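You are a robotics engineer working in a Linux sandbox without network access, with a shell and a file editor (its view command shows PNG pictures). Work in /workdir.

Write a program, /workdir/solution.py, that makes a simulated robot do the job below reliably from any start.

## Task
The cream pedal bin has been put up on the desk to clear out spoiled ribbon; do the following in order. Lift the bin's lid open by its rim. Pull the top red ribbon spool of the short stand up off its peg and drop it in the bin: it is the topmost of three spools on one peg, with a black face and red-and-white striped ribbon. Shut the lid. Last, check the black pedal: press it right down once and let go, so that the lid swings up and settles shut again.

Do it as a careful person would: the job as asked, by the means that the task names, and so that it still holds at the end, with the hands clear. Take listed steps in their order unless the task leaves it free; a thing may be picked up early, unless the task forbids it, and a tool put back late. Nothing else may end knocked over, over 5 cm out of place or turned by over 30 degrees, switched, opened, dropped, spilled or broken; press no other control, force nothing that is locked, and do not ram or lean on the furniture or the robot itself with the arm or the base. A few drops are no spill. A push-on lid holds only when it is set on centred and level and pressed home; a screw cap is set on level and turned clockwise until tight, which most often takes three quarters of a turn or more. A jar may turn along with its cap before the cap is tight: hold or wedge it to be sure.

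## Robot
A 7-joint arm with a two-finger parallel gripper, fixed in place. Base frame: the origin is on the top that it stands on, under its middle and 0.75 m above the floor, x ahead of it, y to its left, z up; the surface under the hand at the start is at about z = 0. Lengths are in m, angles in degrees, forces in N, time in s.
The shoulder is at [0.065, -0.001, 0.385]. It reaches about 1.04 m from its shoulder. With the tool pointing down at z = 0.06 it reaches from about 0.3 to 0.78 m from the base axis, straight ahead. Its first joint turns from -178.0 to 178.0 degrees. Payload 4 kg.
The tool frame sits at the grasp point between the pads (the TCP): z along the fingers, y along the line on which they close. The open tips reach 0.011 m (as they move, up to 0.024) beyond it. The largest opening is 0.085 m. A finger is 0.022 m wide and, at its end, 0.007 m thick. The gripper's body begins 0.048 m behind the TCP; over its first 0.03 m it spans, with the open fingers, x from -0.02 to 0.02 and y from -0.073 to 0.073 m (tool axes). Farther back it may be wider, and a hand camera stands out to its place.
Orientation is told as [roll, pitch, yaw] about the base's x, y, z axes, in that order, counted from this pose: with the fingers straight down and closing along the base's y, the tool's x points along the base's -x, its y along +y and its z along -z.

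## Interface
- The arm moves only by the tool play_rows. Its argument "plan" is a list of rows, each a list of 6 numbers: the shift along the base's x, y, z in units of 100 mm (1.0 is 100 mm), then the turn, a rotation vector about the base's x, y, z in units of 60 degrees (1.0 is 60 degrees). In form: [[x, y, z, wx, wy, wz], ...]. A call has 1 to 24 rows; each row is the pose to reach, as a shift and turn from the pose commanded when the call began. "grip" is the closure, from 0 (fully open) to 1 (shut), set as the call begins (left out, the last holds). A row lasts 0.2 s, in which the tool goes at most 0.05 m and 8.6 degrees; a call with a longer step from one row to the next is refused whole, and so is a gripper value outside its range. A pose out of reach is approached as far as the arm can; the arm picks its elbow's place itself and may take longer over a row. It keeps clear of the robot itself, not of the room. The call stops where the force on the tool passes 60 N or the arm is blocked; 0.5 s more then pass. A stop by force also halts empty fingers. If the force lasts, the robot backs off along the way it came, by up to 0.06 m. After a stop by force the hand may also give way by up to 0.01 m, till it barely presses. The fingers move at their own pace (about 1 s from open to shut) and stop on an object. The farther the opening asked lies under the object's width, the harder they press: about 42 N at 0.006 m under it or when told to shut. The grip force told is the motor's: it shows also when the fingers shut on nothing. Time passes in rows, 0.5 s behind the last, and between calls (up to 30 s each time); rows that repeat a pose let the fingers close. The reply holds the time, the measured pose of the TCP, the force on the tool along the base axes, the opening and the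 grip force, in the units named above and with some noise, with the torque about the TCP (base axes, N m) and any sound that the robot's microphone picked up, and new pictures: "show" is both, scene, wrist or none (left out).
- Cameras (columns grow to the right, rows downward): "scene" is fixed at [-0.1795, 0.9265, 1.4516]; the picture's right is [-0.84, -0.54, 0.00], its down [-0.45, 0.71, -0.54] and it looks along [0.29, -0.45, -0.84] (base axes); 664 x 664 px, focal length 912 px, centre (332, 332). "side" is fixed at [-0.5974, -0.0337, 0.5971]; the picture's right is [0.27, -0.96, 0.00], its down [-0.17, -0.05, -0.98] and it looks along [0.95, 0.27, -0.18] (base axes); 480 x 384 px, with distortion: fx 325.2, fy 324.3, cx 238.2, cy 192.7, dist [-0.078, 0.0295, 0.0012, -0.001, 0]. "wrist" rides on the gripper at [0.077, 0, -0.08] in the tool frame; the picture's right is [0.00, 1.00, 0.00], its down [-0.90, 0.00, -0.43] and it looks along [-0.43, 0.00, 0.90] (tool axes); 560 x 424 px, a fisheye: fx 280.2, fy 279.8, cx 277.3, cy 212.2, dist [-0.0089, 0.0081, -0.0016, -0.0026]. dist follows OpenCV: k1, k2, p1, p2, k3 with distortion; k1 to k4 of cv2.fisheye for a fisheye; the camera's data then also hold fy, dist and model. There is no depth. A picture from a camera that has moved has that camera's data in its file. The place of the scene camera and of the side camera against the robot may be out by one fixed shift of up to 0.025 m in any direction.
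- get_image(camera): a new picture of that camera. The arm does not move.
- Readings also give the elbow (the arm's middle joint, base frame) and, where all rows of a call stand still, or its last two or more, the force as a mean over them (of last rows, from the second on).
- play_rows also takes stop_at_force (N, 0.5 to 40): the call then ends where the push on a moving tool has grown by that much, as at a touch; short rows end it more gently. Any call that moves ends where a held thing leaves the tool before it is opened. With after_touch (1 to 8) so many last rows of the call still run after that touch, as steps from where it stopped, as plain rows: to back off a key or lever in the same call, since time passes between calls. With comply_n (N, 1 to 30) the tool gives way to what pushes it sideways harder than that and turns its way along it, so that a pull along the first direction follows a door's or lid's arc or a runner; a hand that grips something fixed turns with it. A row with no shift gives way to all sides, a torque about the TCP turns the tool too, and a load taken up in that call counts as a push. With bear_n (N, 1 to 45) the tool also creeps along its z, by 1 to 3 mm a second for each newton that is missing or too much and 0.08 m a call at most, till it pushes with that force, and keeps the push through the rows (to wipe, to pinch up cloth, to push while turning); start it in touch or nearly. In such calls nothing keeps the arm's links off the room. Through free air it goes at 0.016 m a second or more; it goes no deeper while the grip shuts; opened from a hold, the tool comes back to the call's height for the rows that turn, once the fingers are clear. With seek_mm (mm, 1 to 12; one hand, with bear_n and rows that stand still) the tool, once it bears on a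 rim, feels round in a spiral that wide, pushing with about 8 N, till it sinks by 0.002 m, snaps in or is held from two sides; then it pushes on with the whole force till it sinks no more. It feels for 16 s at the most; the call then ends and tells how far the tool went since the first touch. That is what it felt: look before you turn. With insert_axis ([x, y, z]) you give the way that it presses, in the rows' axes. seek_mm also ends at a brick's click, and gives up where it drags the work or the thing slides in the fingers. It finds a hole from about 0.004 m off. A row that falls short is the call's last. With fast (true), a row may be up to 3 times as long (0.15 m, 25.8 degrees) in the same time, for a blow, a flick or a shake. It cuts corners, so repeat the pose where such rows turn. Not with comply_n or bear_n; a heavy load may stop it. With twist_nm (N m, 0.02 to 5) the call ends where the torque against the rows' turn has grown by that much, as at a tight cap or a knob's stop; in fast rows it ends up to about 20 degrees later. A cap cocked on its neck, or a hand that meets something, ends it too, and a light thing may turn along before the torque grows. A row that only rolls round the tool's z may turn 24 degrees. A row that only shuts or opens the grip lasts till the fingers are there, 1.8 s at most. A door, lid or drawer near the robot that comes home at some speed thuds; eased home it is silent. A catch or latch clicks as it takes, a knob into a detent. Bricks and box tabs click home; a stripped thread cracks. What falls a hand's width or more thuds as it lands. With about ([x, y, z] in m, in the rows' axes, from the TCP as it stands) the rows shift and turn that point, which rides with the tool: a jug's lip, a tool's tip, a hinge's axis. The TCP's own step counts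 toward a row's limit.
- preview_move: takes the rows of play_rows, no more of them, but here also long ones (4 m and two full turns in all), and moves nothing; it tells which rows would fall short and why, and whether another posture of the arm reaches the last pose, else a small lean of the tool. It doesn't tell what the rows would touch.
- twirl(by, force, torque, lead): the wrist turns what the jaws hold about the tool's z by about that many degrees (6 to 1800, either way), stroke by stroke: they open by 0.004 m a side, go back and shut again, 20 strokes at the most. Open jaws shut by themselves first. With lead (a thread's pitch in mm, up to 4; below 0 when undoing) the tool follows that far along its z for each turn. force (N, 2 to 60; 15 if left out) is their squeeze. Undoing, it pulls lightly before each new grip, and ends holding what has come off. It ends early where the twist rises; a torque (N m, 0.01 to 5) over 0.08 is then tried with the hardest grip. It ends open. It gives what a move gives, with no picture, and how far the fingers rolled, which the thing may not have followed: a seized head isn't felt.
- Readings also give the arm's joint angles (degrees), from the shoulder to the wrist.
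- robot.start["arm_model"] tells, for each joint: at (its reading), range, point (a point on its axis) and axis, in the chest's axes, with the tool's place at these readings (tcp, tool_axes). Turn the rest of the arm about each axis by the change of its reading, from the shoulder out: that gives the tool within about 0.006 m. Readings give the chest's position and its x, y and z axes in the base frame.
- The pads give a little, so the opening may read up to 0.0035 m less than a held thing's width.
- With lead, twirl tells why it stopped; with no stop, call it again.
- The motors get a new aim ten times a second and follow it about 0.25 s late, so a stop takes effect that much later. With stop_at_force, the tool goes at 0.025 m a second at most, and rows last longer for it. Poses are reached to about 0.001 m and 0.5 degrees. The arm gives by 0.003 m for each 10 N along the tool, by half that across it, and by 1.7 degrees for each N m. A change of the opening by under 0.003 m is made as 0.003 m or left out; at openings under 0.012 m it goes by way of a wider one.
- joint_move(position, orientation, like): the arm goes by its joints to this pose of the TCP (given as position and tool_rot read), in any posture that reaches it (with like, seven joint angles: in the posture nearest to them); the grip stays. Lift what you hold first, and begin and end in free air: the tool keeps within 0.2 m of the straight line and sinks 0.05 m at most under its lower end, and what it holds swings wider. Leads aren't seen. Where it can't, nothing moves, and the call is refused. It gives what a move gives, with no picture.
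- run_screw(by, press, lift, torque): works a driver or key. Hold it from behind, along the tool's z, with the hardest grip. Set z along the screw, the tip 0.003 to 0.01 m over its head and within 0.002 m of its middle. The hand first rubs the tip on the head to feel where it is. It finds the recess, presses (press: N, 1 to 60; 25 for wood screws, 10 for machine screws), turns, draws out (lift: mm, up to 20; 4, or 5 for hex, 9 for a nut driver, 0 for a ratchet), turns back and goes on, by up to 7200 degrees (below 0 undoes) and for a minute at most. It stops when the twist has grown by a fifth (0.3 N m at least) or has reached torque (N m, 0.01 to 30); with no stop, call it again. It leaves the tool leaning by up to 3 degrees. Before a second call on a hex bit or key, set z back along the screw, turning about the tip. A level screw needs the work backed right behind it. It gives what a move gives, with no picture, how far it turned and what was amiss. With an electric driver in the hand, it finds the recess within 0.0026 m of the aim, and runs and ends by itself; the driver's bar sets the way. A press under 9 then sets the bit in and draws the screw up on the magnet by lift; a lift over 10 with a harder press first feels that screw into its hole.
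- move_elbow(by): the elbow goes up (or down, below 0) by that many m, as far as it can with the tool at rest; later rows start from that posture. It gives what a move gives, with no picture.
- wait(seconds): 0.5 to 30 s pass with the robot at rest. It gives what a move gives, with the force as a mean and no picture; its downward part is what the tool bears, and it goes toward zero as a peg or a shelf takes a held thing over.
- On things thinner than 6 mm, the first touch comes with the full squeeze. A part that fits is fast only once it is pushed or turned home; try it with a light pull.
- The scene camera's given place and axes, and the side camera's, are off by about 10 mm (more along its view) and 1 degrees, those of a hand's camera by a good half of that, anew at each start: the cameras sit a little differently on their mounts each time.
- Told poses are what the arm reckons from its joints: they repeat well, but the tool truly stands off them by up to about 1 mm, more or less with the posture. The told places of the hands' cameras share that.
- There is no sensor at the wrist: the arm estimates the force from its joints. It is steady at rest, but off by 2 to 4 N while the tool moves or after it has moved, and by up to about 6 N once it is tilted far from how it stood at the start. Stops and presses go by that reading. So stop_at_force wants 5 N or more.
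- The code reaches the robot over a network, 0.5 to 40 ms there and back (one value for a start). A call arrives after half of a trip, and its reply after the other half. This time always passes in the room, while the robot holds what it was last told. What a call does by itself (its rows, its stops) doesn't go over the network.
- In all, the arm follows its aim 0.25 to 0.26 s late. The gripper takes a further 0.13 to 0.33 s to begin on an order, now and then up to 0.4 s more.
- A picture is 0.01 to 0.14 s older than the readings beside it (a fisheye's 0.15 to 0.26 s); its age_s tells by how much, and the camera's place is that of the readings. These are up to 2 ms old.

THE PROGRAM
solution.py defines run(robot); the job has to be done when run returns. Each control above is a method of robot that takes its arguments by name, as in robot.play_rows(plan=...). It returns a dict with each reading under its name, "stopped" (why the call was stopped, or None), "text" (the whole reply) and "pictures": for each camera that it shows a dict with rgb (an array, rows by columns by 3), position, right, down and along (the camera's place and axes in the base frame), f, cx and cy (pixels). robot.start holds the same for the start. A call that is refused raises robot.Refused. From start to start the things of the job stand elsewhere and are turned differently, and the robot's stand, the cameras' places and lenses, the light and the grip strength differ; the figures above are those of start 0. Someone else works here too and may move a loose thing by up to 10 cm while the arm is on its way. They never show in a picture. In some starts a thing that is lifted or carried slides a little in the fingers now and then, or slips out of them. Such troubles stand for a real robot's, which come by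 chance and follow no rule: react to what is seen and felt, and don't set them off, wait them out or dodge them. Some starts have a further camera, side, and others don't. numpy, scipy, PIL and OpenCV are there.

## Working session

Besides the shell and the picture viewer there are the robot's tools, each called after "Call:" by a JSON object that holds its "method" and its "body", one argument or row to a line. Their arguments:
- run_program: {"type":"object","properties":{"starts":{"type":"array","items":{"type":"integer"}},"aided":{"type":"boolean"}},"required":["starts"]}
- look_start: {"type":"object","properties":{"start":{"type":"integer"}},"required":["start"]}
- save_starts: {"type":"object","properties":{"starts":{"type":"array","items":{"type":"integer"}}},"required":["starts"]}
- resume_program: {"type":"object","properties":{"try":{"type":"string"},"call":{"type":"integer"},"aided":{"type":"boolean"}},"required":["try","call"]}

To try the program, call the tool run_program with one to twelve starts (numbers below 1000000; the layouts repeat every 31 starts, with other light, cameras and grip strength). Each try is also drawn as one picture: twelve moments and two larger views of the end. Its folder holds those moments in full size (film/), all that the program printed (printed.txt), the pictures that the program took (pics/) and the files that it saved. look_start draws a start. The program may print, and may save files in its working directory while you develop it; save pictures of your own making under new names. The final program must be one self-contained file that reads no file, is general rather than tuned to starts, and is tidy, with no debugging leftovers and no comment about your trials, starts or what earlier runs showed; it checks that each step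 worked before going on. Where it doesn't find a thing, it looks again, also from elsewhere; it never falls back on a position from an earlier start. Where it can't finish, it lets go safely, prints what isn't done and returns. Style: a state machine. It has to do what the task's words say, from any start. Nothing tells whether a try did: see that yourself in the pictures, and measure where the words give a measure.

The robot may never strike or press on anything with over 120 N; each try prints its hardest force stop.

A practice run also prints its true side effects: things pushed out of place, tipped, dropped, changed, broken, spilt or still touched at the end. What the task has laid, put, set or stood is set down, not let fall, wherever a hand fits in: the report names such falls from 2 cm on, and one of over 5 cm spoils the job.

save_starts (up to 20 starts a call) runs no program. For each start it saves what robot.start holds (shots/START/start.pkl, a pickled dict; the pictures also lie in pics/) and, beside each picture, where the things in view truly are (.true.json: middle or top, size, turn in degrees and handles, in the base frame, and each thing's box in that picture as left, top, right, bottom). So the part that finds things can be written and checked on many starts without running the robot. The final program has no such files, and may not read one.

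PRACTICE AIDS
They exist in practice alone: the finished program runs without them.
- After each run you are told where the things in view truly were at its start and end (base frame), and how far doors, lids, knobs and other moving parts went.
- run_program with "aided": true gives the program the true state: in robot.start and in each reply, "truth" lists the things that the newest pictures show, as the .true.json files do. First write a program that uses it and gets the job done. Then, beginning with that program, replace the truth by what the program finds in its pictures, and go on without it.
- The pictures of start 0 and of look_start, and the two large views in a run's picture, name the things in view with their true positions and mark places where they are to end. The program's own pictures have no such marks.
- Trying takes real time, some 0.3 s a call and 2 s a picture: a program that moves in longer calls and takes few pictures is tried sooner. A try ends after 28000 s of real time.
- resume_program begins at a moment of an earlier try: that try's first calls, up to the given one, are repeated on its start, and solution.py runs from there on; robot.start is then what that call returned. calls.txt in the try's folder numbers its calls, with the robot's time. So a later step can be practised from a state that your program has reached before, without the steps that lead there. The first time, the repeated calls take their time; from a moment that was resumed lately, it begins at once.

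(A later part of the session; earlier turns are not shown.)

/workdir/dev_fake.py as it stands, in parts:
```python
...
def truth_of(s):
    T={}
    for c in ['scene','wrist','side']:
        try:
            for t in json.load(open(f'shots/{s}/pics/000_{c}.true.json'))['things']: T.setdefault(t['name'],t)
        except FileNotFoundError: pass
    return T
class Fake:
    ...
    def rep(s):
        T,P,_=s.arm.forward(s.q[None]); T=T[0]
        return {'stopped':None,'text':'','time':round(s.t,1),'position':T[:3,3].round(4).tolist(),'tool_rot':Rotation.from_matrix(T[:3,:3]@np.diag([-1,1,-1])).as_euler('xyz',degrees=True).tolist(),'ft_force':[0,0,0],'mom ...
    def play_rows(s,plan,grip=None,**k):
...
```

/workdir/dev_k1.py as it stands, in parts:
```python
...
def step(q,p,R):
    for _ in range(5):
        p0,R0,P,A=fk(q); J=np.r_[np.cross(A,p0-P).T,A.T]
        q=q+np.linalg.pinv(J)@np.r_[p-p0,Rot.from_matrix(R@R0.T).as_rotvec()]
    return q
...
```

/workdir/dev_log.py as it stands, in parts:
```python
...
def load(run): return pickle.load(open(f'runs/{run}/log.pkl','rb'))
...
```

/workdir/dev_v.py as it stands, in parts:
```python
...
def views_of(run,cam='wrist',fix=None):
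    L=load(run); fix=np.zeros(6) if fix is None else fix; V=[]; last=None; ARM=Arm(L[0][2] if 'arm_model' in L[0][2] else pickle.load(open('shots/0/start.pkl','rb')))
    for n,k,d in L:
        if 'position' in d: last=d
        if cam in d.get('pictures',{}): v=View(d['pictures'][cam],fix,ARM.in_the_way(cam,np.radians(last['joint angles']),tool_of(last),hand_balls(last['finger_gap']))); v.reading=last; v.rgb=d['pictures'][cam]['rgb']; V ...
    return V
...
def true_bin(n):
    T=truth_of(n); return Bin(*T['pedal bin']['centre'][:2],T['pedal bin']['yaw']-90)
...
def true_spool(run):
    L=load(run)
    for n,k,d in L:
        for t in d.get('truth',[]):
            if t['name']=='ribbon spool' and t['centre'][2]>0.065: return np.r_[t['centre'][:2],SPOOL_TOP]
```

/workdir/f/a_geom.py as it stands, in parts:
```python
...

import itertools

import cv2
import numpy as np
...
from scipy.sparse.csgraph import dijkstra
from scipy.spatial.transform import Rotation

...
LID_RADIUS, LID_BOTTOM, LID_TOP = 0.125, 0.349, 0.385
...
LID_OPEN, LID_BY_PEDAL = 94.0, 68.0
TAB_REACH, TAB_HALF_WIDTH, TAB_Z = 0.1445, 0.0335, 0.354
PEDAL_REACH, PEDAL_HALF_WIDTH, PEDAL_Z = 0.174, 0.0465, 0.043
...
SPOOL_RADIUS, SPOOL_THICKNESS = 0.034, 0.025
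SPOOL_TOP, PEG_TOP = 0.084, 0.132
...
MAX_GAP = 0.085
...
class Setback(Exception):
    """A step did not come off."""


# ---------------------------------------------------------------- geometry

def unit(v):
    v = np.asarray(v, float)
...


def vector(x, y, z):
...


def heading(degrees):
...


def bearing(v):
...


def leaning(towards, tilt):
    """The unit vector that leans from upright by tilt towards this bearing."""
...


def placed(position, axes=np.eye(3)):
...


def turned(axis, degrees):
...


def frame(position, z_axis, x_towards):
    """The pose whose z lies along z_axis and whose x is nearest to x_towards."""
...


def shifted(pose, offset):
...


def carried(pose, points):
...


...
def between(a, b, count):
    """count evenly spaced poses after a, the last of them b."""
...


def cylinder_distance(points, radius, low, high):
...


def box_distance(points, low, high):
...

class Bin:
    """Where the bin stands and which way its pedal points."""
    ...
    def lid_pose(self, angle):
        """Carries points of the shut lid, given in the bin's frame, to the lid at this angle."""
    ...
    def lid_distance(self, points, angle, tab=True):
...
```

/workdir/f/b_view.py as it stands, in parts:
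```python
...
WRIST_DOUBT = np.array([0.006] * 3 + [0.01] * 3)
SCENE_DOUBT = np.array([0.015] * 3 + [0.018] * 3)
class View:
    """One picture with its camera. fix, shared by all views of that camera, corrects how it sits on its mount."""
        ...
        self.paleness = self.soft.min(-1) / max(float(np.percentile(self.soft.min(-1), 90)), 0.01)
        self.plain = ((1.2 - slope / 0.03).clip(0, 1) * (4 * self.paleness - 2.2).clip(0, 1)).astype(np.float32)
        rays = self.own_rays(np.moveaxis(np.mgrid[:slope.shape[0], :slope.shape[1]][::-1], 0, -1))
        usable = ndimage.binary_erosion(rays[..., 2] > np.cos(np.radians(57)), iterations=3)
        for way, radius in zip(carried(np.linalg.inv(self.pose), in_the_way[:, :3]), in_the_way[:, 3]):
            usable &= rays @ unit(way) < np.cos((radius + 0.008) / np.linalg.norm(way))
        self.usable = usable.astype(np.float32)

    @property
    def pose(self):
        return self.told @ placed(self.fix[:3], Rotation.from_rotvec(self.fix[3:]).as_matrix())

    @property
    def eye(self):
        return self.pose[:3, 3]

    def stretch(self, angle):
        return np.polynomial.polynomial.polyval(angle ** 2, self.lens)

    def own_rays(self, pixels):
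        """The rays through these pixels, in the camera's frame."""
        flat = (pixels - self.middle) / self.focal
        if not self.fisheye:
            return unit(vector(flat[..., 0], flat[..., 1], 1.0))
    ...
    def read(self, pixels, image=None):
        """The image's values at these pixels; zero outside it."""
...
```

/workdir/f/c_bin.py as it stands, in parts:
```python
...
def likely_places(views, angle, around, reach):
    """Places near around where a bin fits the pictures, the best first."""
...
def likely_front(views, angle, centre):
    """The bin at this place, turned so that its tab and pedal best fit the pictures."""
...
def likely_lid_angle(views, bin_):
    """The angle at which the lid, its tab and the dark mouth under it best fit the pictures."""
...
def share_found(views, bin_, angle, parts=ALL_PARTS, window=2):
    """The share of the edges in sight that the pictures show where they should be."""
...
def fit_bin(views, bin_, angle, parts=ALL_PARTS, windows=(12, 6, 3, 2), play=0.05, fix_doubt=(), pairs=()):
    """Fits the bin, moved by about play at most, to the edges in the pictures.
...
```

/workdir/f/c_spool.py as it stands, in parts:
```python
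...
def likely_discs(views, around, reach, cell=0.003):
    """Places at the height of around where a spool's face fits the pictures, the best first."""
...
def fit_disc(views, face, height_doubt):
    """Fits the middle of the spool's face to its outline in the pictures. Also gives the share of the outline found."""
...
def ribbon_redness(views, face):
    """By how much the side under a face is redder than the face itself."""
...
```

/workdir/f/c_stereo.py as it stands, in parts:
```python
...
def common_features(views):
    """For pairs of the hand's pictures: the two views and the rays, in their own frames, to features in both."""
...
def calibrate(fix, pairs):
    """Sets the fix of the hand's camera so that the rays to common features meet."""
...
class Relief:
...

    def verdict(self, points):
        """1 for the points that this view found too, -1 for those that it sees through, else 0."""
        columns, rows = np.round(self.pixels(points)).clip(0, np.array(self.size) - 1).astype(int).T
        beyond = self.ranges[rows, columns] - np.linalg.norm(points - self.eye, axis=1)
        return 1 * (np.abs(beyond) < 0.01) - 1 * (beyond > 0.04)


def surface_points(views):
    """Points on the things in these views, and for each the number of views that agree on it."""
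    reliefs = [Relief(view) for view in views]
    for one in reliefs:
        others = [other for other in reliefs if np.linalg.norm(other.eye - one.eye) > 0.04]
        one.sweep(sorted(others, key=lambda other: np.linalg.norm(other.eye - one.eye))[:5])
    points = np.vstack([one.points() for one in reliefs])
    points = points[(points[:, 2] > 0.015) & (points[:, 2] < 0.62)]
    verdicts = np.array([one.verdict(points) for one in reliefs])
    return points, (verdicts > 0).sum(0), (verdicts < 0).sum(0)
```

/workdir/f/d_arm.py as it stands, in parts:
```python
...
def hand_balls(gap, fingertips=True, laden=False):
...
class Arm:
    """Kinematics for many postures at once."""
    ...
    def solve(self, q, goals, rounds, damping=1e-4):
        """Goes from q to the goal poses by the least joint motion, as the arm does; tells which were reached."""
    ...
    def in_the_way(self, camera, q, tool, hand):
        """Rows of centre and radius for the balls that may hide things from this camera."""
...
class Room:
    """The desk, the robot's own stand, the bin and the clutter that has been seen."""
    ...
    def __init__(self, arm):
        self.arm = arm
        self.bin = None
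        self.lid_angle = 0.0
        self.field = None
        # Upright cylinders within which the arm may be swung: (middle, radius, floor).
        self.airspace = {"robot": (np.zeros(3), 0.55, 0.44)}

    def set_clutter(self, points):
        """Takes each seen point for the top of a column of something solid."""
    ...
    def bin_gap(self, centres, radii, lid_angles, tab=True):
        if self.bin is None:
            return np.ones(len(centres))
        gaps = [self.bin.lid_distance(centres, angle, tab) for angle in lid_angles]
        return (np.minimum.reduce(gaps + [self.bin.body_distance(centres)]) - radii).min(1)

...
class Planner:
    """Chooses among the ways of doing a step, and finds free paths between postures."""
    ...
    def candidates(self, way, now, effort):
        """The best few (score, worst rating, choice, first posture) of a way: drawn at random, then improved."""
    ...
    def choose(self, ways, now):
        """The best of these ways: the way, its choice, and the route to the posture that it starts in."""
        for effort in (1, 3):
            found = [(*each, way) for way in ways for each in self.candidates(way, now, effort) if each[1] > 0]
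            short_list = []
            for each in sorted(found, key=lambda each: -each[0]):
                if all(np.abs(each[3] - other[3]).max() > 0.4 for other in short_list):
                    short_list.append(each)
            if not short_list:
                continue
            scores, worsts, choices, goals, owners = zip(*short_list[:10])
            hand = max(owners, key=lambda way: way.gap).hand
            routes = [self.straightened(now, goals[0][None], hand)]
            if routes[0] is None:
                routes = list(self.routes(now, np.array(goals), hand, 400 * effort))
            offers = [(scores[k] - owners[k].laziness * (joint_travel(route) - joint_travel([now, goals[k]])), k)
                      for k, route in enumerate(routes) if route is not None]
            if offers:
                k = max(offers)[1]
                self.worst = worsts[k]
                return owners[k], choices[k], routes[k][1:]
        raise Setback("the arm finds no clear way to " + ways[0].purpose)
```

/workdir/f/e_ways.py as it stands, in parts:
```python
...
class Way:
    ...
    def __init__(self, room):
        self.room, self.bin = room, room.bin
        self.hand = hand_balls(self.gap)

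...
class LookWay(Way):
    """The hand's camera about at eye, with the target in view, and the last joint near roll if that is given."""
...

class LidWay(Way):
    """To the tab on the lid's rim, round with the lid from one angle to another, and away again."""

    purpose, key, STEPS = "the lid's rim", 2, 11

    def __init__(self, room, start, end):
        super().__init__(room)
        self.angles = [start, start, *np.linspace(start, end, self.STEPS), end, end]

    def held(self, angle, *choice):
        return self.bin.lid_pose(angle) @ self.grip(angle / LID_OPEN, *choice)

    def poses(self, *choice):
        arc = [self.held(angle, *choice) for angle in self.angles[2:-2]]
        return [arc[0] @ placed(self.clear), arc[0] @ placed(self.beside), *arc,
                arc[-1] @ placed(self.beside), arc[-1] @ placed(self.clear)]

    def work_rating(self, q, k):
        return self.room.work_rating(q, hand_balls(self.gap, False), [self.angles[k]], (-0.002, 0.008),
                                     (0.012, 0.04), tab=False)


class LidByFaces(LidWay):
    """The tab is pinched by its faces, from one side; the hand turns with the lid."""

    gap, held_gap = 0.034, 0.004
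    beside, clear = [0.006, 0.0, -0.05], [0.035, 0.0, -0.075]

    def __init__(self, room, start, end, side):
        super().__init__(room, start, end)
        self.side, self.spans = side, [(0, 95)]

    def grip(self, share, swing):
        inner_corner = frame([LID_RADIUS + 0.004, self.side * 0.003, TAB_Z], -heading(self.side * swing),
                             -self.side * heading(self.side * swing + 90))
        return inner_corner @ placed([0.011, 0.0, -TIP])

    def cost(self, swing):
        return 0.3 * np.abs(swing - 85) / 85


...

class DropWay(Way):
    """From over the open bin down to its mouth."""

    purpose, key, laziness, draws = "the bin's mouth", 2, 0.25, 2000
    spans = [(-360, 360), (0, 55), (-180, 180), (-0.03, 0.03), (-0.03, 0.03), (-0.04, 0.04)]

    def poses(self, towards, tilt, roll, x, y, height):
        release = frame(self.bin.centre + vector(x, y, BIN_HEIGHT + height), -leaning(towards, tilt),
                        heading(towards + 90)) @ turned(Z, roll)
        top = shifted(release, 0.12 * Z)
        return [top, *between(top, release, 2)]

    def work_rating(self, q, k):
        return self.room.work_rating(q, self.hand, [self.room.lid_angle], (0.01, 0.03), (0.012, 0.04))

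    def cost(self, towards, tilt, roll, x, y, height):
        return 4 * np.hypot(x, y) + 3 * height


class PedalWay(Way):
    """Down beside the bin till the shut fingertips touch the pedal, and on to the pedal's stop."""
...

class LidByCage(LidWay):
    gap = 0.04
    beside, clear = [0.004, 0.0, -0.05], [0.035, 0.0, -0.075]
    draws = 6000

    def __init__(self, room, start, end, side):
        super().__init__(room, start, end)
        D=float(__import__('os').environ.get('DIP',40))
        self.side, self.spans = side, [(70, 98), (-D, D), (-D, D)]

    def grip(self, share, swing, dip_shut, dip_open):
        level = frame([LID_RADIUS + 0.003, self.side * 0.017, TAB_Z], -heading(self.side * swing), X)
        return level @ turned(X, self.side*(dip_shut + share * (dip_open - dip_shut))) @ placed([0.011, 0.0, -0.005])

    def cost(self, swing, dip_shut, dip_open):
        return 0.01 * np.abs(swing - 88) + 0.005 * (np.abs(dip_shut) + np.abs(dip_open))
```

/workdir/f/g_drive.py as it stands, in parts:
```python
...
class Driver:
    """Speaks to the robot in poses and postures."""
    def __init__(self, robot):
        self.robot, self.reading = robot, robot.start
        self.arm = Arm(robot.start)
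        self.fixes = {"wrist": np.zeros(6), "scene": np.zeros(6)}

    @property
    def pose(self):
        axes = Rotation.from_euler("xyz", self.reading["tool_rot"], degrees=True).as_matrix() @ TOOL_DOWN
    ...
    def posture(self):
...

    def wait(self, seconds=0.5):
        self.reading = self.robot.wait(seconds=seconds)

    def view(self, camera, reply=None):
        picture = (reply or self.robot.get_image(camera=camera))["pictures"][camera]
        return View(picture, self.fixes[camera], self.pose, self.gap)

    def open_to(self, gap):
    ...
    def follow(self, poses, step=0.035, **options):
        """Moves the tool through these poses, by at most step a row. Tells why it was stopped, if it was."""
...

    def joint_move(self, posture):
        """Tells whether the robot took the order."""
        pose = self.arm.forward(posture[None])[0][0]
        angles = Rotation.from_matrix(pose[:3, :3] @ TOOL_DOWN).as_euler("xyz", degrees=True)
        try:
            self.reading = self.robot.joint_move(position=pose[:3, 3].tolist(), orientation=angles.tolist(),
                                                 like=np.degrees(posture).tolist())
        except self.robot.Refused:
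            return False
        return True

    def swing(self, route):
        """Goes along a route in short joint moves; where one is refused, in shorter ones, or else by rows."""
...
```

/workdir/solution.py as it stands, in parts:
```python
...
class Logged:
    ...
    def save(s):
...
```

```bash
cd /workdir && export OMP_NUM_THREADS=1; cp f/e_ways.py old/e_ways_v1.py; python3 - <<'E'
s=open('f/e_ways.py').read()
s=s[:s.index('class LidByCage')].rstrip()+'\n'
a=s.index('class LidWay'); b=s.index('class DropWay')
s=s[:a]+'''class LidWay(Way):
    """To the tab on the lid's rim, round with the lid from one angle to another, and away again."""

    purpose, key, STEPS = "the lid's rim", 2, 11

    def __init__(self, room, start, end, side):
        super().__init__(room)
        self.angles = [start, start, *np.linspace(start, end, self.STEPS), end, end]
        self.side = side

    def held(self, angle, *choice):
        return self.room.bin.lid_pose(angle) @ self.grip(angle / LID_OPEN, *choice)

    def way_out(self, held):
        return [held @ placed(self.beside), held @ placed(self.clear)]

    def poses(self, *choice):
        arc = [self.held(angle, *choice) for angle in self.angles[2:-2]]
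        return [*self.way_out(arc[0])[::-1], *arc, *self.way_out(arc[-1])]

    def work_rating(self, q, k):
        return self.room.work_rating(q, hand_balls(self.gap, False), [self.angles[k]], (-0.002, 0.008),
                                     (0.012, 0.04), tab=False)


class LidByFaces(LidWay):
    """From one side, a finger on either face of the tab. They leave it some play, so the hand may be aslant."""

    gap, draws = 0.04, 6000
    spans = [(70, 98), (-28, 28), (-28, 28)]
    beside, clear = [0.004, 0.0, -0.05], [0.035, 0.0, -0.075]

    def grip(self, share, swing, dip_shut, dip_open):
        level = frame([LID_RADIUS + 0.004, self.side * 0.017, TAB_Z], -heading(self.side * swing), X)
        dip = dip_shut + share * (dip_open - dip_shut)
        return level @ turned(X, self.side * dip) @ placed([0.011, 0.0, -0.005])

    def closed_gap(self, swing, *dips):
        return 0.014 + 0.032 * np.tan(np.radians(np.abs(dips).max()))

    def cost(self, swing, dip_shut, dip_open):
        return 0.01 * np.abs(swing - 88) + 0.005 * (np.abs(dip_shut) + np.abs(dip_open))


class LidByEdges(LidWay):
    """The tab is taken by its two side edges and may turn between the pads."""

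    spans = [(-15, 90), (-15, 165)]
    beside, clear = [0.0, 0.0, -0.04], [0.0, 0.0, -0.075]

    def grip(self, share, pitch_shut, pitch_open):
        pitch = pitch_shut + share * (pitch_open - pitch_shut)
        return frame([0.139, 0.0, TAB_Z], -leaning(0, pitch), self.side * leaning(0, pitch + 90)) @ placed(-0.008 * Z)

    def closed_gap(self, *pitches):
        return 2 * TAB_HALF_WIDTH - 0.002

    def cost(self, pitch_shut, pitch_open):
        return 0.25 + 0.002 * np.abs(pitch_open - pitch_shut)


class SpoolWay(Way):
    """From overhead to the top of the peg, and straight down it to the spool."""

    purpose, key = "the spool", 8
    spans = [(-360, 360), (33, 48), (0.02, 0.1), (-0.15, 0.15), (-0.15, 0.15)]

    def __init__(self, room, face):
        super().__init__(room)
        self.face = face
        self.laden_hand = hand_balls(self.gap, laden=True)

    def poses(self, direction, tilt, back_off, top_x, top_y):
        grip = frame(self.face - 0.007 * Z, -leaning(direction + 180, tilt), -heading(direction)) @ placed(-0.004 * Z)
        above = shifted(grip, (PEG_TOP - SPOOL_TOP + SPOOL_THICKNESS + 0.012) * Z)
        back = shifted(above, 0.05 * Z - back_off[..., None] * heading(direction))
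        top = shifted(back, vector(top_x, top_y, 0.29))
        return [top, *between(top, back, 5), above, *between(above, grip, 2)]

    def work_rating(self, q, k):
        hand, to_clutter = (self.hand, (-0.01, 0.022)) if k > 5 else (self.laden_hand, (0.0, 0.05))
        return self.room.work_rating(q, hand, [self.room.lid_angle], (0.015, 0.04), to_clutter)

    def cost(self, direction, tilt, back_off, top_x, top_y):
        """The space on the robot's own side is the best seen, so the hand had better come from there."""
        outwards = (vector(top_x, top_y, 0.0) - back_off[..., None] * heading(direction)) @ unit(self.face * [1, 1, 0])
        return 0.01 * (tilt - 33) + 2 * np.maximum(outwards + 0.12, 0)


'''+s[b:]
s=s.replace("        self.room, self.bin = room, room.bin\n        self.hand = hand_balls(self.gap)","        self.room = room\n        self.hand = hand_balls(self.gap, laden=room.laden)").replace("self.bin.","self.room.bin.")
open('f/e_ways.py','w').write(s)

s=open('f/d_arm.py').read()
s=s.replace("        self.field = None\n","        self.laden = False\n        self.field = None\n")
open('f/d_arm.py','w').write(s)

s=open('f/c_stereo.py').read()
s=s.replace('''    def verdict(self, points):
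        """1 for the points that this view found too, -1 for those that it sees through, else 0."""
''','''    def agrees(self, points):
''').replace('''        beyond = self.ranges[rows, columns] - np.linalg.norm(points - self.eye, axis=1)
        return 1 * (np.abs(beyond) < 0.01) - 1 * (beyond > 0.04)
''','''        return np.abs(self.ranges[rows, columns] - np.linalg.norm(points - self.eye, axis=1)) < 0.01
''').replace('''"""Points on the things in these views, and for each the number of views that agree on it."""''','''"""Points on the things in these views: those on which three views agree, without strays."""''')
a=s.index('    verdicts = np')
s=s[:a]+'''    points = points[sum(one.agrees(points) for one in reliefs) >= 3]
    return points[KDTree(points).query(points, [12])[0][:, 0] < 0.012]
'''
open('f/c_stereo.py','w').write(s)
s=open('f/a_geom.py').read()
s=s.replace("from scipy.spatial.transform","from scipy.spatial import KDTree\nfrom scipy.spatial.transform"); open('f/a_geom.py','w').write(s)

s=open('f/g_drive.py').read()
s=s.replace('''np.zeros(6)}
''','''np.zeros(6)}
        self.trail = []
        self.laden = False
''')
s=s.replace('''    def wait(self, seconds=0.5):
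        self.reading = self.robot.wait(seconds=seconds)
''','''    @property
    def lift(self):
        """The upward force on the tool."""
        return self.reading["ft_force"][2]

    def wait(self, seconds=0.5):
        self.reading = self.robot.wait(seconds=seconds)
''')
s=s.replace('''        return View(picture, self.fixes[camera], self.pose, self.gap)''','''        hand = hand_balls(self.gap, laden=self.laden)
        return View(picture, self.fixes[camera], self.arm.in_the_way(camera, self.posture, self.pose, hand))''')
s=s.replace('''    def joint_move(''','''    def advance(self, poses, force=10.0):
        """Feels its way through these poses, and remembers the way back."""
        passed = [self.pose, *poses]
        stopped = self.follow(poses, stop_at_force=force)
        left = np.linalg.norm(passed[-1][:3, 3] - self.pose[:3, 3])
        self.trail += [pose for pose in passed[:-1] if np.linalg.norm(passed[-1][:3, 3] - pose[:3, 3]) > left]
        if stopped:
            raise Setback("the hand was stopped: " + stopped)

    def back_out(self, **options):
        """Goes back the way the hand has advanced. Tells why it was stopped, if it was."""
        trail, self.trail = self.trail[::-1], []
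        stopped = self.follow(trail, **options)
        if stopped:
            left = np.linalg.norm(trail[-1][:3, 3] - self.pose[:3, 3])
            self.trail = [pose for pose in trail[::-1] if np.linalg.norm(trail[-1][:3, 3] - pose[:3, 3]) < left]
        return stopped

    def joint_move(''')
open('f/g_drive.py','w').write(s)
E
cat > f/h_job.py <<'E'

# ---------------------------------------------------------------- the job

class Job:
    """The state machine. Each state does one step, checks it, and returns the next state."""

    TRIES = 4

    def __init__(self, robot):
        self.driver = Driver(robot)
        self.room = Room(self.driver.arm)
        self.planner = Planner(self.driver.arm, self.room)
        self.views = [self.driver.view("wrist", robot.start)]
        self.pairs = []
        self.surveys = 0
        self.face = None
        self.spool_binned = self.pedal_pressed = False
        self.setbacks = Counter()

    def run(self):
        state = self.survey
        while state is not None:
            print(state.__name__.replace("_", " "))
            try:
                state = state()
            except (Setback, self.driver.robot.Refused) as setback:
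                print(f"  setback: {setback}")
                state = self.recover(state)

    def next_step(self):
        """The state that goes on with the job from where it stands."""
        if self.spool_binned:
            if self.room.lid_angle > 0:
                return self.shut_lid
            return self.stand_clear if self.pedal_pressed else self.press_pedal
        if self.room.laden:
            return self.drop_spool
        if self.face is None:
            return self.find_spool
        return self.pick_spool if self.room.lid_angle == LID_OPEN else self.open_lid

    def recover(self, state):
        self.setbacks[state] += 1
        self.driver.back_out()
        return self.find_bin if self.setbacks[state] < self.TRIES else self.give_up

    # ---- what the states share

    def reach(self, *ways):
        """Swings to the start of the best of these ways. Gives that way and its choice."""
        way, choice, route = self.planner.choose(ways, self.driver.posture)
        if not self.room.laden and abs(self.driver.gap - way.gap) > 0.004:
            self.driver.open_to(way.gap)
        self.driver.swing(route)
        return way, choice

    def look(self, sights):
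        """The hand's views from each (eye, target, roll) that it can reach."""
        views = []
        for eye, target, roll in sights:
            flat = eye * [1, 1, 0]
            eye = eye - unit(flat) * max(0.0, np.linalg.norm(flat) - 0.66)
            try:
                self.reach(LookWay(self.room, eye, target, roll))
            except NoWay:
                continue
            self.driver.wait()
            views.append(self.driver.view("wrist"))
        if not views:
            raise Setback("the arm finds no place to look from")
        return views

    def place_bin(self, bin_):
        self.room.bin = bin_
        self.room.airspace["bin"] = (bin_.centre, 0.45, 0.42) if self.room.field is None else (bin_.centre, 0.52, 0.24)

    def search_bin(self, views, fix_doubt=()):
        """Places the bin roughly, if these views show it anywhere."""
        angle, fix = self.room.lid_angle, views[0].fix
        parts, before = ROUND_PARTS if angle == 0 else [body_edges], fix.copy()
        for place in likely_places(views, angle, np.zeros(3), 1.0)[:8]:
            bin_ = fit_bin(views, Bin(*place[:2], 0.0), 0.0, parts, fix_doubt=fix_doubt)
            found = share_found(views, bin_, 0.0, parts) > 0.55
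            if found:
                self.place_bin(likely_front(views, angle, bin_.centre))
            fix[:] = before
            if found:
                return True
        return False

    def seen_lid_angle(self, views):
        angle = likely_lid_angle(views, self.room.bin)
        return 0.0 if angle < 3 else LID_OPEN if angle > LID_OPEN - 6 else angle

    def check_bin(self):
        """Makes sure that the bin still stands where it was seen, and follows a slight shift."""
        self.driver.wait()
        views, before = [self.driver.view("scene"), self.driver.view("wrist")], self.room.bin
        bin_ = fit_bin(views, before, self.room.lid_angle, windows=(5, 3, 2), play=0.002)
        shift = np.abs(bin_.pose - before.pose)[:2] @ [PEDAL_REACH, 0, 0, 1]
        note('check', shift.round(4), share_found(views, bin_, self.room.lid_angle), [round(share_found([v], bin_, self.room.lid_angle), 2) for v in views], bin_.centre.round(4), round(bin_.front, 1))
        if np.linalg.norm(shift) > 0.008 or share_found(views, bin_, self.room.lid_angle) < 0.5:
            raise Setback("the bin is not as it was")
        self.place_bin(bin_)

    def move_lid(self, end):
        """Takes the lid by the tab on its rim and eases it to this angle."""
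        driver, start = self.driver, self.room.lid_angle
        way, choice = self.reach(*[kind(self.room, start, end, side)
                                   for kind in (LidByFaces, LidByEdges) for side in (1, -1)])
        note(type(way).__name__, way.side, choice.round(), self.planner.worst)
        self.check_bin()
        driver.advance(way.poses(*choice)[1:3])
        driver.trail = []
        driver.open_to(way.closed_gap(*choice))
        stopped = driver.follow([way.held(angle, *choice) for angle in np.linspace(start, end, 24)], stop_at_force=20)
        driver.open_to(way.gap)
        driver.follow(way.way_out(driver.pose), step=0.015)
        driver.wait(1.0)
        self.room.lid_angle = self.seen_lid_angle([driver.view("scene"), driver.view("wrist")])
        if self.room.lid_angle != end:
            raise Setback(f"the lid stands at {self.room.lid_angle:.0f} degrees" + (f": {stopped}" if stopped else ""))

    def search_spool(self, views, around, reach, height_doubt):
        """The middle of the black face with red ribbon under it in these views, or None."""
        for place in likely_discs(views, around, reach)[:6]:
            face, share = fit_disc(views, place, height_doubt)
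            note('disc', face.round(4), share, ribbon_redness(views, face))
            if share > 0.65 and abs(face[2] - around[2]) < 0.012 and ribbon_redness(views, face) > 0.03:
                return vector(*face[:2], around[2])
        return None

    def check_spool(self):
        """Makes sure that the spool is still where it was seen, and refines its place."""
        self.driver.wait()
        before, self.face = self.face, self.search_spool([self.driver.view("wrist")], self.face, 0.07, 0.0005)
        if self.face is None or np.linalg.norm(self.face - before) > 0.012:
            self.face = None
            raise Setback("the spool is not where it was")

    def check_hold(self):
        self.room.laden = self.driver.laden = SPOOL_THICKNESS / 2 < self.driver.gap < 2 * SPOOL_RADIUS + 0.005
        if not self.room.laden:
            self.face = None
            raise Setback("the spool is not in the fingers")

    # ---- the states

    def survey(self):
        """Looks over the desk from an arc of places, rolling the hand so that its camera can be calibrated."""
        seen = self.search_bin([self.driver.view("scene")], SCENE_DOUBT)
        last = max(bearing(self.room.bin.centre) - 25, 10) if seen and not self.surveys else 120
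        bearings = np.linspace(-65 - 25 * self.surveys, last, 9 if last > 90 else 6)
        rolls = np.sign(self.driver.posture[6]) * np.linspace(2.6, -0.9, len(bearings))
        self.surveys += 1
        self.views += self.look([(0.37 * heading(way) + 0.6 * Z, (0.5 + 0.12 * (k % 2)) * heading(way) + 0.12 * Z, roll)
                                 for k, (way, roll) in enumerate(zip(bearings, rolls))])
        self.pairs = common_features(self.views)
        calibrate(self.driver.fixes["wrist"], self.pairs)
        return self.find_bin

    def find_bin(self):
        """Finds the bin, then measures it from three sides and calibrates both cameras on it."""
        room, driver = self.room, self.driver
        scene = [driver.view("scene")]
        if not (self.search_bin(scene, SCENE_DOUBT) or self.search_bin(self.views[-6:])):
            if self.surveys < 3:
                return self.survey
            raise Setback("the bin is nowhere to be seen")
        note('rough', room.bin.centre.round(3), room.bin.front)
        height = 0.6 if room.lid_angle == 0 else 0.68
        sights = [(carried(room.bin.pose, 0.27 * heading(way) + height * Z), carried(room.bin.pose, [0.1, 0, 0.25]), None)
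                  for way in (-50, 0, 50)]
        views = self.look(sorted(sights, key=lambda sight: np.linalg.norm(sight[0] - driver.pose[:3, 3])))
        scene = [driver.view("scene")]
        if self.face is None and room.field is None:
            self.views += views
            self.pairs = common_features(self.views)
        parts = ROUND_PARTS if room.lid_angle == 0 else [body_edges]
        place = likely_places(views, room.lid_angle, room.bin.centre, 0.1)[0]
        bin_ = likely_front(views, room.lid_angle, fit_bin(views, Bin(*place[:2], 0.0), 0.0, parts).centre)
        self.place_bin(bin_)
        room.lid_angle = self.seen_lid_angle(views)
        bin_ = fit_bin(views, bin_, room.lid_angle, windows=(8, 4, 2, 2), fix_doubt=WRIST_DOUBT, pairs=self.pairs)
        note('bin', bin_.centre.round(4), round(bin_.front, 1), room.lid_angle, [round(share_found([v], bin_, room.lid_angle), 2) for v in views], share_found(views, bin_, room.lid_angle, [tab_edge, pedal_edge]), (views[0].fix * 1000).round(1))
        if min(share_found([view], bin_, room.lid_angle) for view in views) < 0.35:
            raise Setback("the views of the bin do not agree")
        self.place_bin(bin_)
        self.calibrate_scene(scene)
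        return self.next_step()

    def calibrate_scene(self, scene):
        room, fix = self.room, scene[0].fix
        fix[:] = 0
        told = likely_places(scene, room.lid_angle, room.bin.centre, 0.1)[0]
        fix[:3] = (room.bin.centre - told) @ scene[0].told[:3, :3]
        fit_bin(scene, room.bin, room.lid_angle, play=1e-5, fix_doubt=SCENE_DOUBT)
        note('scene', (fix * 1000).round(), share_found(scene, room.bin, room.lid_angle))

    def find_spool(self):
        """Finds the spool, looks at it from several sides, and maps the clutter from all these views."""
        room = self.room
        rough = self.search_spool(self.views, vector(0.1, 0.0, SPOOL_TOP), 0.75, 0.01)
        if rough is None:
            if self.surveys < 3:
                return self.survey
            raise Setback("the spool is nowhere to be seen")
        room.airspace["spool"] = (rough, 0.17, 0.44)
        views = self.look([(rough * [1, 1, 0] + out * heading(bearing(-rough) + way) + height * Z, rough + 0.1 * Z, None)
                           for way, out, height in ((-55, 0.2, 0.56), (-20, 0.26, 0.6), (15, 0.19, 0.57), (50, 0.24, 0.58))])
        self.views += views
        self.face = self.search_spool(views, rough, 0.16, 0.01)
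        if self.face is None:
            raise Setback("the spool is not where it was")
        points = surface_points(self.views[-16:])
        own = np.minimum.reduce([cylinder_distance(points - room.bin.centre, LID_RADIUS, 0.0, LID_TOP) - 0.025,
                                 room.bin.lid_distance(points, room.lid_angle) - 0.025,
                                 box_distance(carried(np.linalg.inv(room.bin.pose), points), [0, -PEDAL_HALF_WIDTH, 0],
                                              [PEDAL_REACH, PEDAL_HALF_WIDTH, PEDAL_Z]) - 0.02,
                                 cylinder_distance(points - self.face, SPOOL_RADIUS, -SPOOL_TOP, 0.0) - 0.015,
                                 cylinder_distance(points - self.face, 0.005, 0.0, PEG_TOP - SPOOL_TOP) - 0.015])
        room.set_clutter(points[own > 0]); keep('cloud', points[own > 0])
        self.place_bin(room.bin)
        return self.next_step()

    def open_lid(self):
        self.move_lid(LID_OPEN)
        return self.next_step()

    def pick_spool(self):
        driver = self.driver
        way, choice = self.reach(SpoolWay(self.room, self.face))
        note('spool', choice.round(2), self.planner.worst)
        for leg in (slice(1, 5), slice(5, 7)):
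            driver.advance(way.poses(*choice)[leg])
            self.check_spool()
            way.face = self.face
        driver.advance(way.poses(*choice)[6:])
        driver.open_to(0.0)
        note('gap', driver.gap)
        if abs(driver.gap - 2 * SPOOL_RADIUS) > 0.006:
            driver.open_to(MAX_GAP)
            raise Setback("the fingers did not close on the spool")
        stopped = driver.back_out(step=0.01)
        note('gap', driver.gap, stopped)
        self.check_hold()
        if stopped:
            raise Setback("the spool does not come off its peg: " + stopped)
        return self.next_step()

    def drop_spool(self):
        driver = self.driver
        way, choice = self.reach(DropWay(self.room))
        note('drop', choice.round(2), self.planner.worst, driver.gap)
        self.check_hold()
        self.check_bin()
        driver.advance(way.poses(*choice)[1:])
        self.check_hold()
        driver.open_to(MAX_GAP)
        note(driver.reading.get('heard'))
        driver.wait()
        note(driver.reading.get('heard'))
        self.room.laden = driver.laden = False
        self.spool_binned = True
        driver.back_out()
        driver.view('wrist')
        return self.next_step()

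    def shut_lid(self):
        self.move_lid(0.0)
        return self.next_step()

    def press_pedal(self):
        driver = self.driver
        way, choice = self.reach(PedalWay(self.room))
        note('pedal', choice.round(2), self.planner.worst)
        self.check_bin()
        driver.advance(way.poses(*choice)[1:6])
        self.check_bin()
        touch = way.poses(*choice)[6]
        driver.advance([shifted(touch, 0.008 * Z)])
        driver.wait()
        unloaded = driver.lift
        driver.advance([shifted(touch, -0.014 * Z)], force=28)
        pushes = []
        while len(pushes) < 16 and (not pushes or pushes[-1] < max(20, pushes[0] + 8)):
            driver.follow([shifted(driver.pose, -0.002 * Z)])
            driver.wait()
            pushes.append(driver.lift - unloaded)
        swung = likely_lid_angle([driver.view("scene")], self.room.bin)
        note(np.round(pushes), 'depth', touch[2, 3] - driver.pose[2, 3], 'swung', swung, driver.reading['ft_force'])
        driver.follow([shifted(touch, 0.008 * Z)], step=0.003)
        driver.back_out()
        if swung < LID_BY_PEDAL / 2:
            raise Setback("the lid did not swing up")
        self.pedal_pressed = True
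        return self.next_step()

    def stand_clear(self):
        """Takes the hand well away, and sees that the lid has settled shut."""
        room = self.room
        views = self.look([(0.4 * heading(bearing(room.bin.centre) - 35) + 0.62 * Z, room.bin.centre + 0.3 * Z, None)])
        room.lid_angle = self.seen_lid_angle(views + [self.driver.view("scene")])
        if room.lid_angle > 0:
            raise Setback("the lid has not settled shut")
        print("The job is done.")

    def give_up(self):
        print("not done")
E
cat > f/z_log.py <<'E'


def run(robot):
    import pickle, time, traceback
    global note, keep
    t0 = time.time(); kept = {}
    def note(*a): print('   #', *[round(float(x), 3) if isinstance(x, (float, np.floating)) else [float(y) for y in x] if isinstance(x, list) else x for x in a])
    def keep(k, v): kept[k] = v
    class Logged:
        def __init__(s,r): s.r=r; s.start=r.start; s.Refused=r.Refused; s.log=[('start',None,r.start)]
        def __getattr__(s,n):
            def f(**k):
                try: d=getattr(s.r,n)(**k)
                except s.r.Refused as e: s.log.append((n+' refused',k,{'text':str(e)})); raise
                s.log.append((n,k,d))
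                if d.get('heard'): print('   # heard', d['heard'], 'call', len(s.log) - 1)
                return d
            return f
    robot = Logged(robot)
    try: Job(robot).run()
    except Exception: traceback.print_exc(file=__import__('sys').stdout)
    finally:
        pickle.dump(robot.log, open('log.pkl', 'wb')); pickle.dump(kept, open('kept.pkl', 'wb')); print('   # real', round(time.time() - t0), 'calls', len(robot.log))
E
python3 - <<'E'
s=open('/workdir/f/a_geom.py').read()
s=s.replace("import itertools\n","import itertools\nfrom collections import Counter\n").replace('''    """A step did not come off."""
''','''    """A step did not come off."""


class NoWay(Setback):
    """The arm finds no clear way to do a step."""
''')
open('/workdir/f/a_geom.py','w').write(s)
s=open('/workdir/f/d_arm.py').read().replace('raise Setback("the arm finds no clear','raise NoWay("the arm finds no clear'); open('/workdir/f/d_arm.py','w').write(s)
E
cat > mk.sh <<'E'
#!/bin/bash
cd /workdir/f; cat a_geom.py b_view.py c_*.py d_arm.py e_ways.py g_drive.py h_job.py z_log.py > ../solution.py; python3 -m py_compile ../solution.py
E
./mk.sh
cat > /tmp/t8.py <<'E'
exec(open('dev_v.py').read())
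for n in (2,5,12,17,3,9):
    run=f'012_start{n}'; V=views_of(run,fix=np.load(f'dev/fix{n}.npy')); points=surface_points(V); L=load(run); arm=Arm(L[0][2]); room=Room(arm); pl=Planner(arm,room); room.bin=B=true_bin(n); face=true_spool(run)
    own = np.minimum.reduce([cylinder_distance(points - room.bin.centre, LID_RADIUS, 0.0, LID_TOP) - 0.025, room.bin.lid_distance(points, room.lid_angle) - 0.025,
                                 box_distance(carried(np.linalg.inv(room.bin.pose), points), [0, -PEDAL_HALF_WIDTH, 0],[PEDAL_REACH, PEDAL_HALF_WIDTH, PEDAL_Z]) - 0.02,
                                 cylinder_distance(points - face, SPOOL_RADIUS, -SPOOL_TOP, 0.0) - 0.015, cylinder_distance(points - face, 0.005, 0.0, PEG_TOP - SPOOL_TOP) - 0.015])
    room.set_clutter(points[own>0]); np.save(f'/tmp/cl{n}.npy',points[own>0]); room.airspace.update(bin=(B.centre,0.52,0.24),spool=(face,0.17,0.44)); q=np.radians(V[-1].reading['joint angles']); print(n,round(truth_of(n)['ribbon spool']['yaw']+180),end=' ')
    def go(*ways):
        global q
        t=time.time()
        try:
            w,c,r=pl.choose(ways,q); print(type(w).__name__,c.round(2).tolist(),'%.2f'%pl.worst,len(r),'%.0fs'%(time.time()-t),end=' | '); q=r[-1]
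            if isinstance(w,LidWay):
                for T in w.poses(*c): q=arm.solve(q[None],T,4)[0][0]
        except Setback as e: print('FAIL',ways[0].purpose,max(c[1] for w in ways for c in pl.candidates(w,q,1)),end=' | ')
    go(*[k(room,0,94,s) for k in (LidByFaces,LidByEdges) for s in (1,-1)]); room.lid_angle=94; go(SpoolWay(room,face)); room.laden=True; go(DropWay(room)); room.laden=False
    go(*[k(room,94,0,s) for k in (LidByFaces,LidByEdges) for s in (1,-1)]); room.lid_angle=0; go(PedalWay(room)); print()
E
python3 /tmp/t8.py
```

```text
2 45 LidByFaces [86.13, 0.0, -0.16] 1.07 2 7s | SpoolWay [-328.66, 34.19, 0.06, -0.07, 0.14] 0.45 1 2s | DropWay [-44.48, 21.54, 64.12, -0.0, -0.0, 0.01] 1.29 1 0s | LidByFaces [86.22, -0.64, 0.23] 1.05 2 6s | PedalWay [-77.7, 39.95, -18.57, -0.02, -0.01, -0.14] 0.94 1 2s | 
5 0 LidByEdges [65.21, 132.89] 1.01 2 8s | SpoolWay [360.0, 33.17, 0.08, -0.07, 0.05] 0.64 2 3s | DropWay [-153.51, 6.72, -74.84, 0.0, -0.0, -0.04] 1.16 2 2s | LidByEdges [90.0, 131.39] 1.03 1 6s | PedalWay [-2.6, 22.49, -37.83, 0.0, 0.11, 0.12] 1.38 1 3s | 
12 45 LidByFaces [86.53, 0.32, -0.55] 1.01 1 6s | SpoolWay [-316.99, 34.95, 0.08, -0.1, -0.03] 0.75 1 2s | DropWay [337.29, 12.19, -50.03, -0.0, -0.0, -0.03] 1.23 2 2s | LidByFaces [86.39, 0.11, 0.3] 1.03 2 6s | PedalWay [-75.57, 43.16, 55.17, -0.01, -0.03, -0.17] 1.00 1 2s | 
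17 45 LidByEdges [66.28, 159.7] 1.02 1 7s | SpoolWay [-310.57, 35.65, 0.06, -0.1, -0.06] 0.47 3 3s | DropWay [265.78, 21.6, -18.83, 0.01, 0.02, -0.03] 1.05 3 2s | LidByEdges [83.18, 160.12] 1.03 1 6s | PedalWay [-65.39, 31.33, -19.76, -0.02, 0.09, 0.12] 1.04 1 3s | 
3 45 LidByFaces [86.19, 0.71, -9.05] 1.02 3 8s | SpoolWay [-316.34, 42.51, 0.1, -0.15, -0.12] 0.78 2 3s | DropWay [-98.06, 17.91, -105.66, 0.0, 0.0, -0.04] 1.05 1 2s | LidByFaces [86.16, 0.33, -7.76] 1.02 2 7s | PedalWay [-3.12, 22.46, 31.08, -0.0, 0.06, -0.16] 1.14 2 4s | 
9 0 LidByEdges [28.81, 132.6] 1.03 1 7s | SpoolWay [358.23, 36.27, 0.1, -0.09, 0.03] 0.82 3 3s | DropWay [271.7, 17.52, 108.76, 0.0, 0.0, -0.01] 1.00 2 2s | LidByEdges [18.86, 131.51] 1.01 1 6s | PedalWay [90.67, 52.12, 9.85, 0.02, 0.01, 0.18] 0.81 1 3s | 
```

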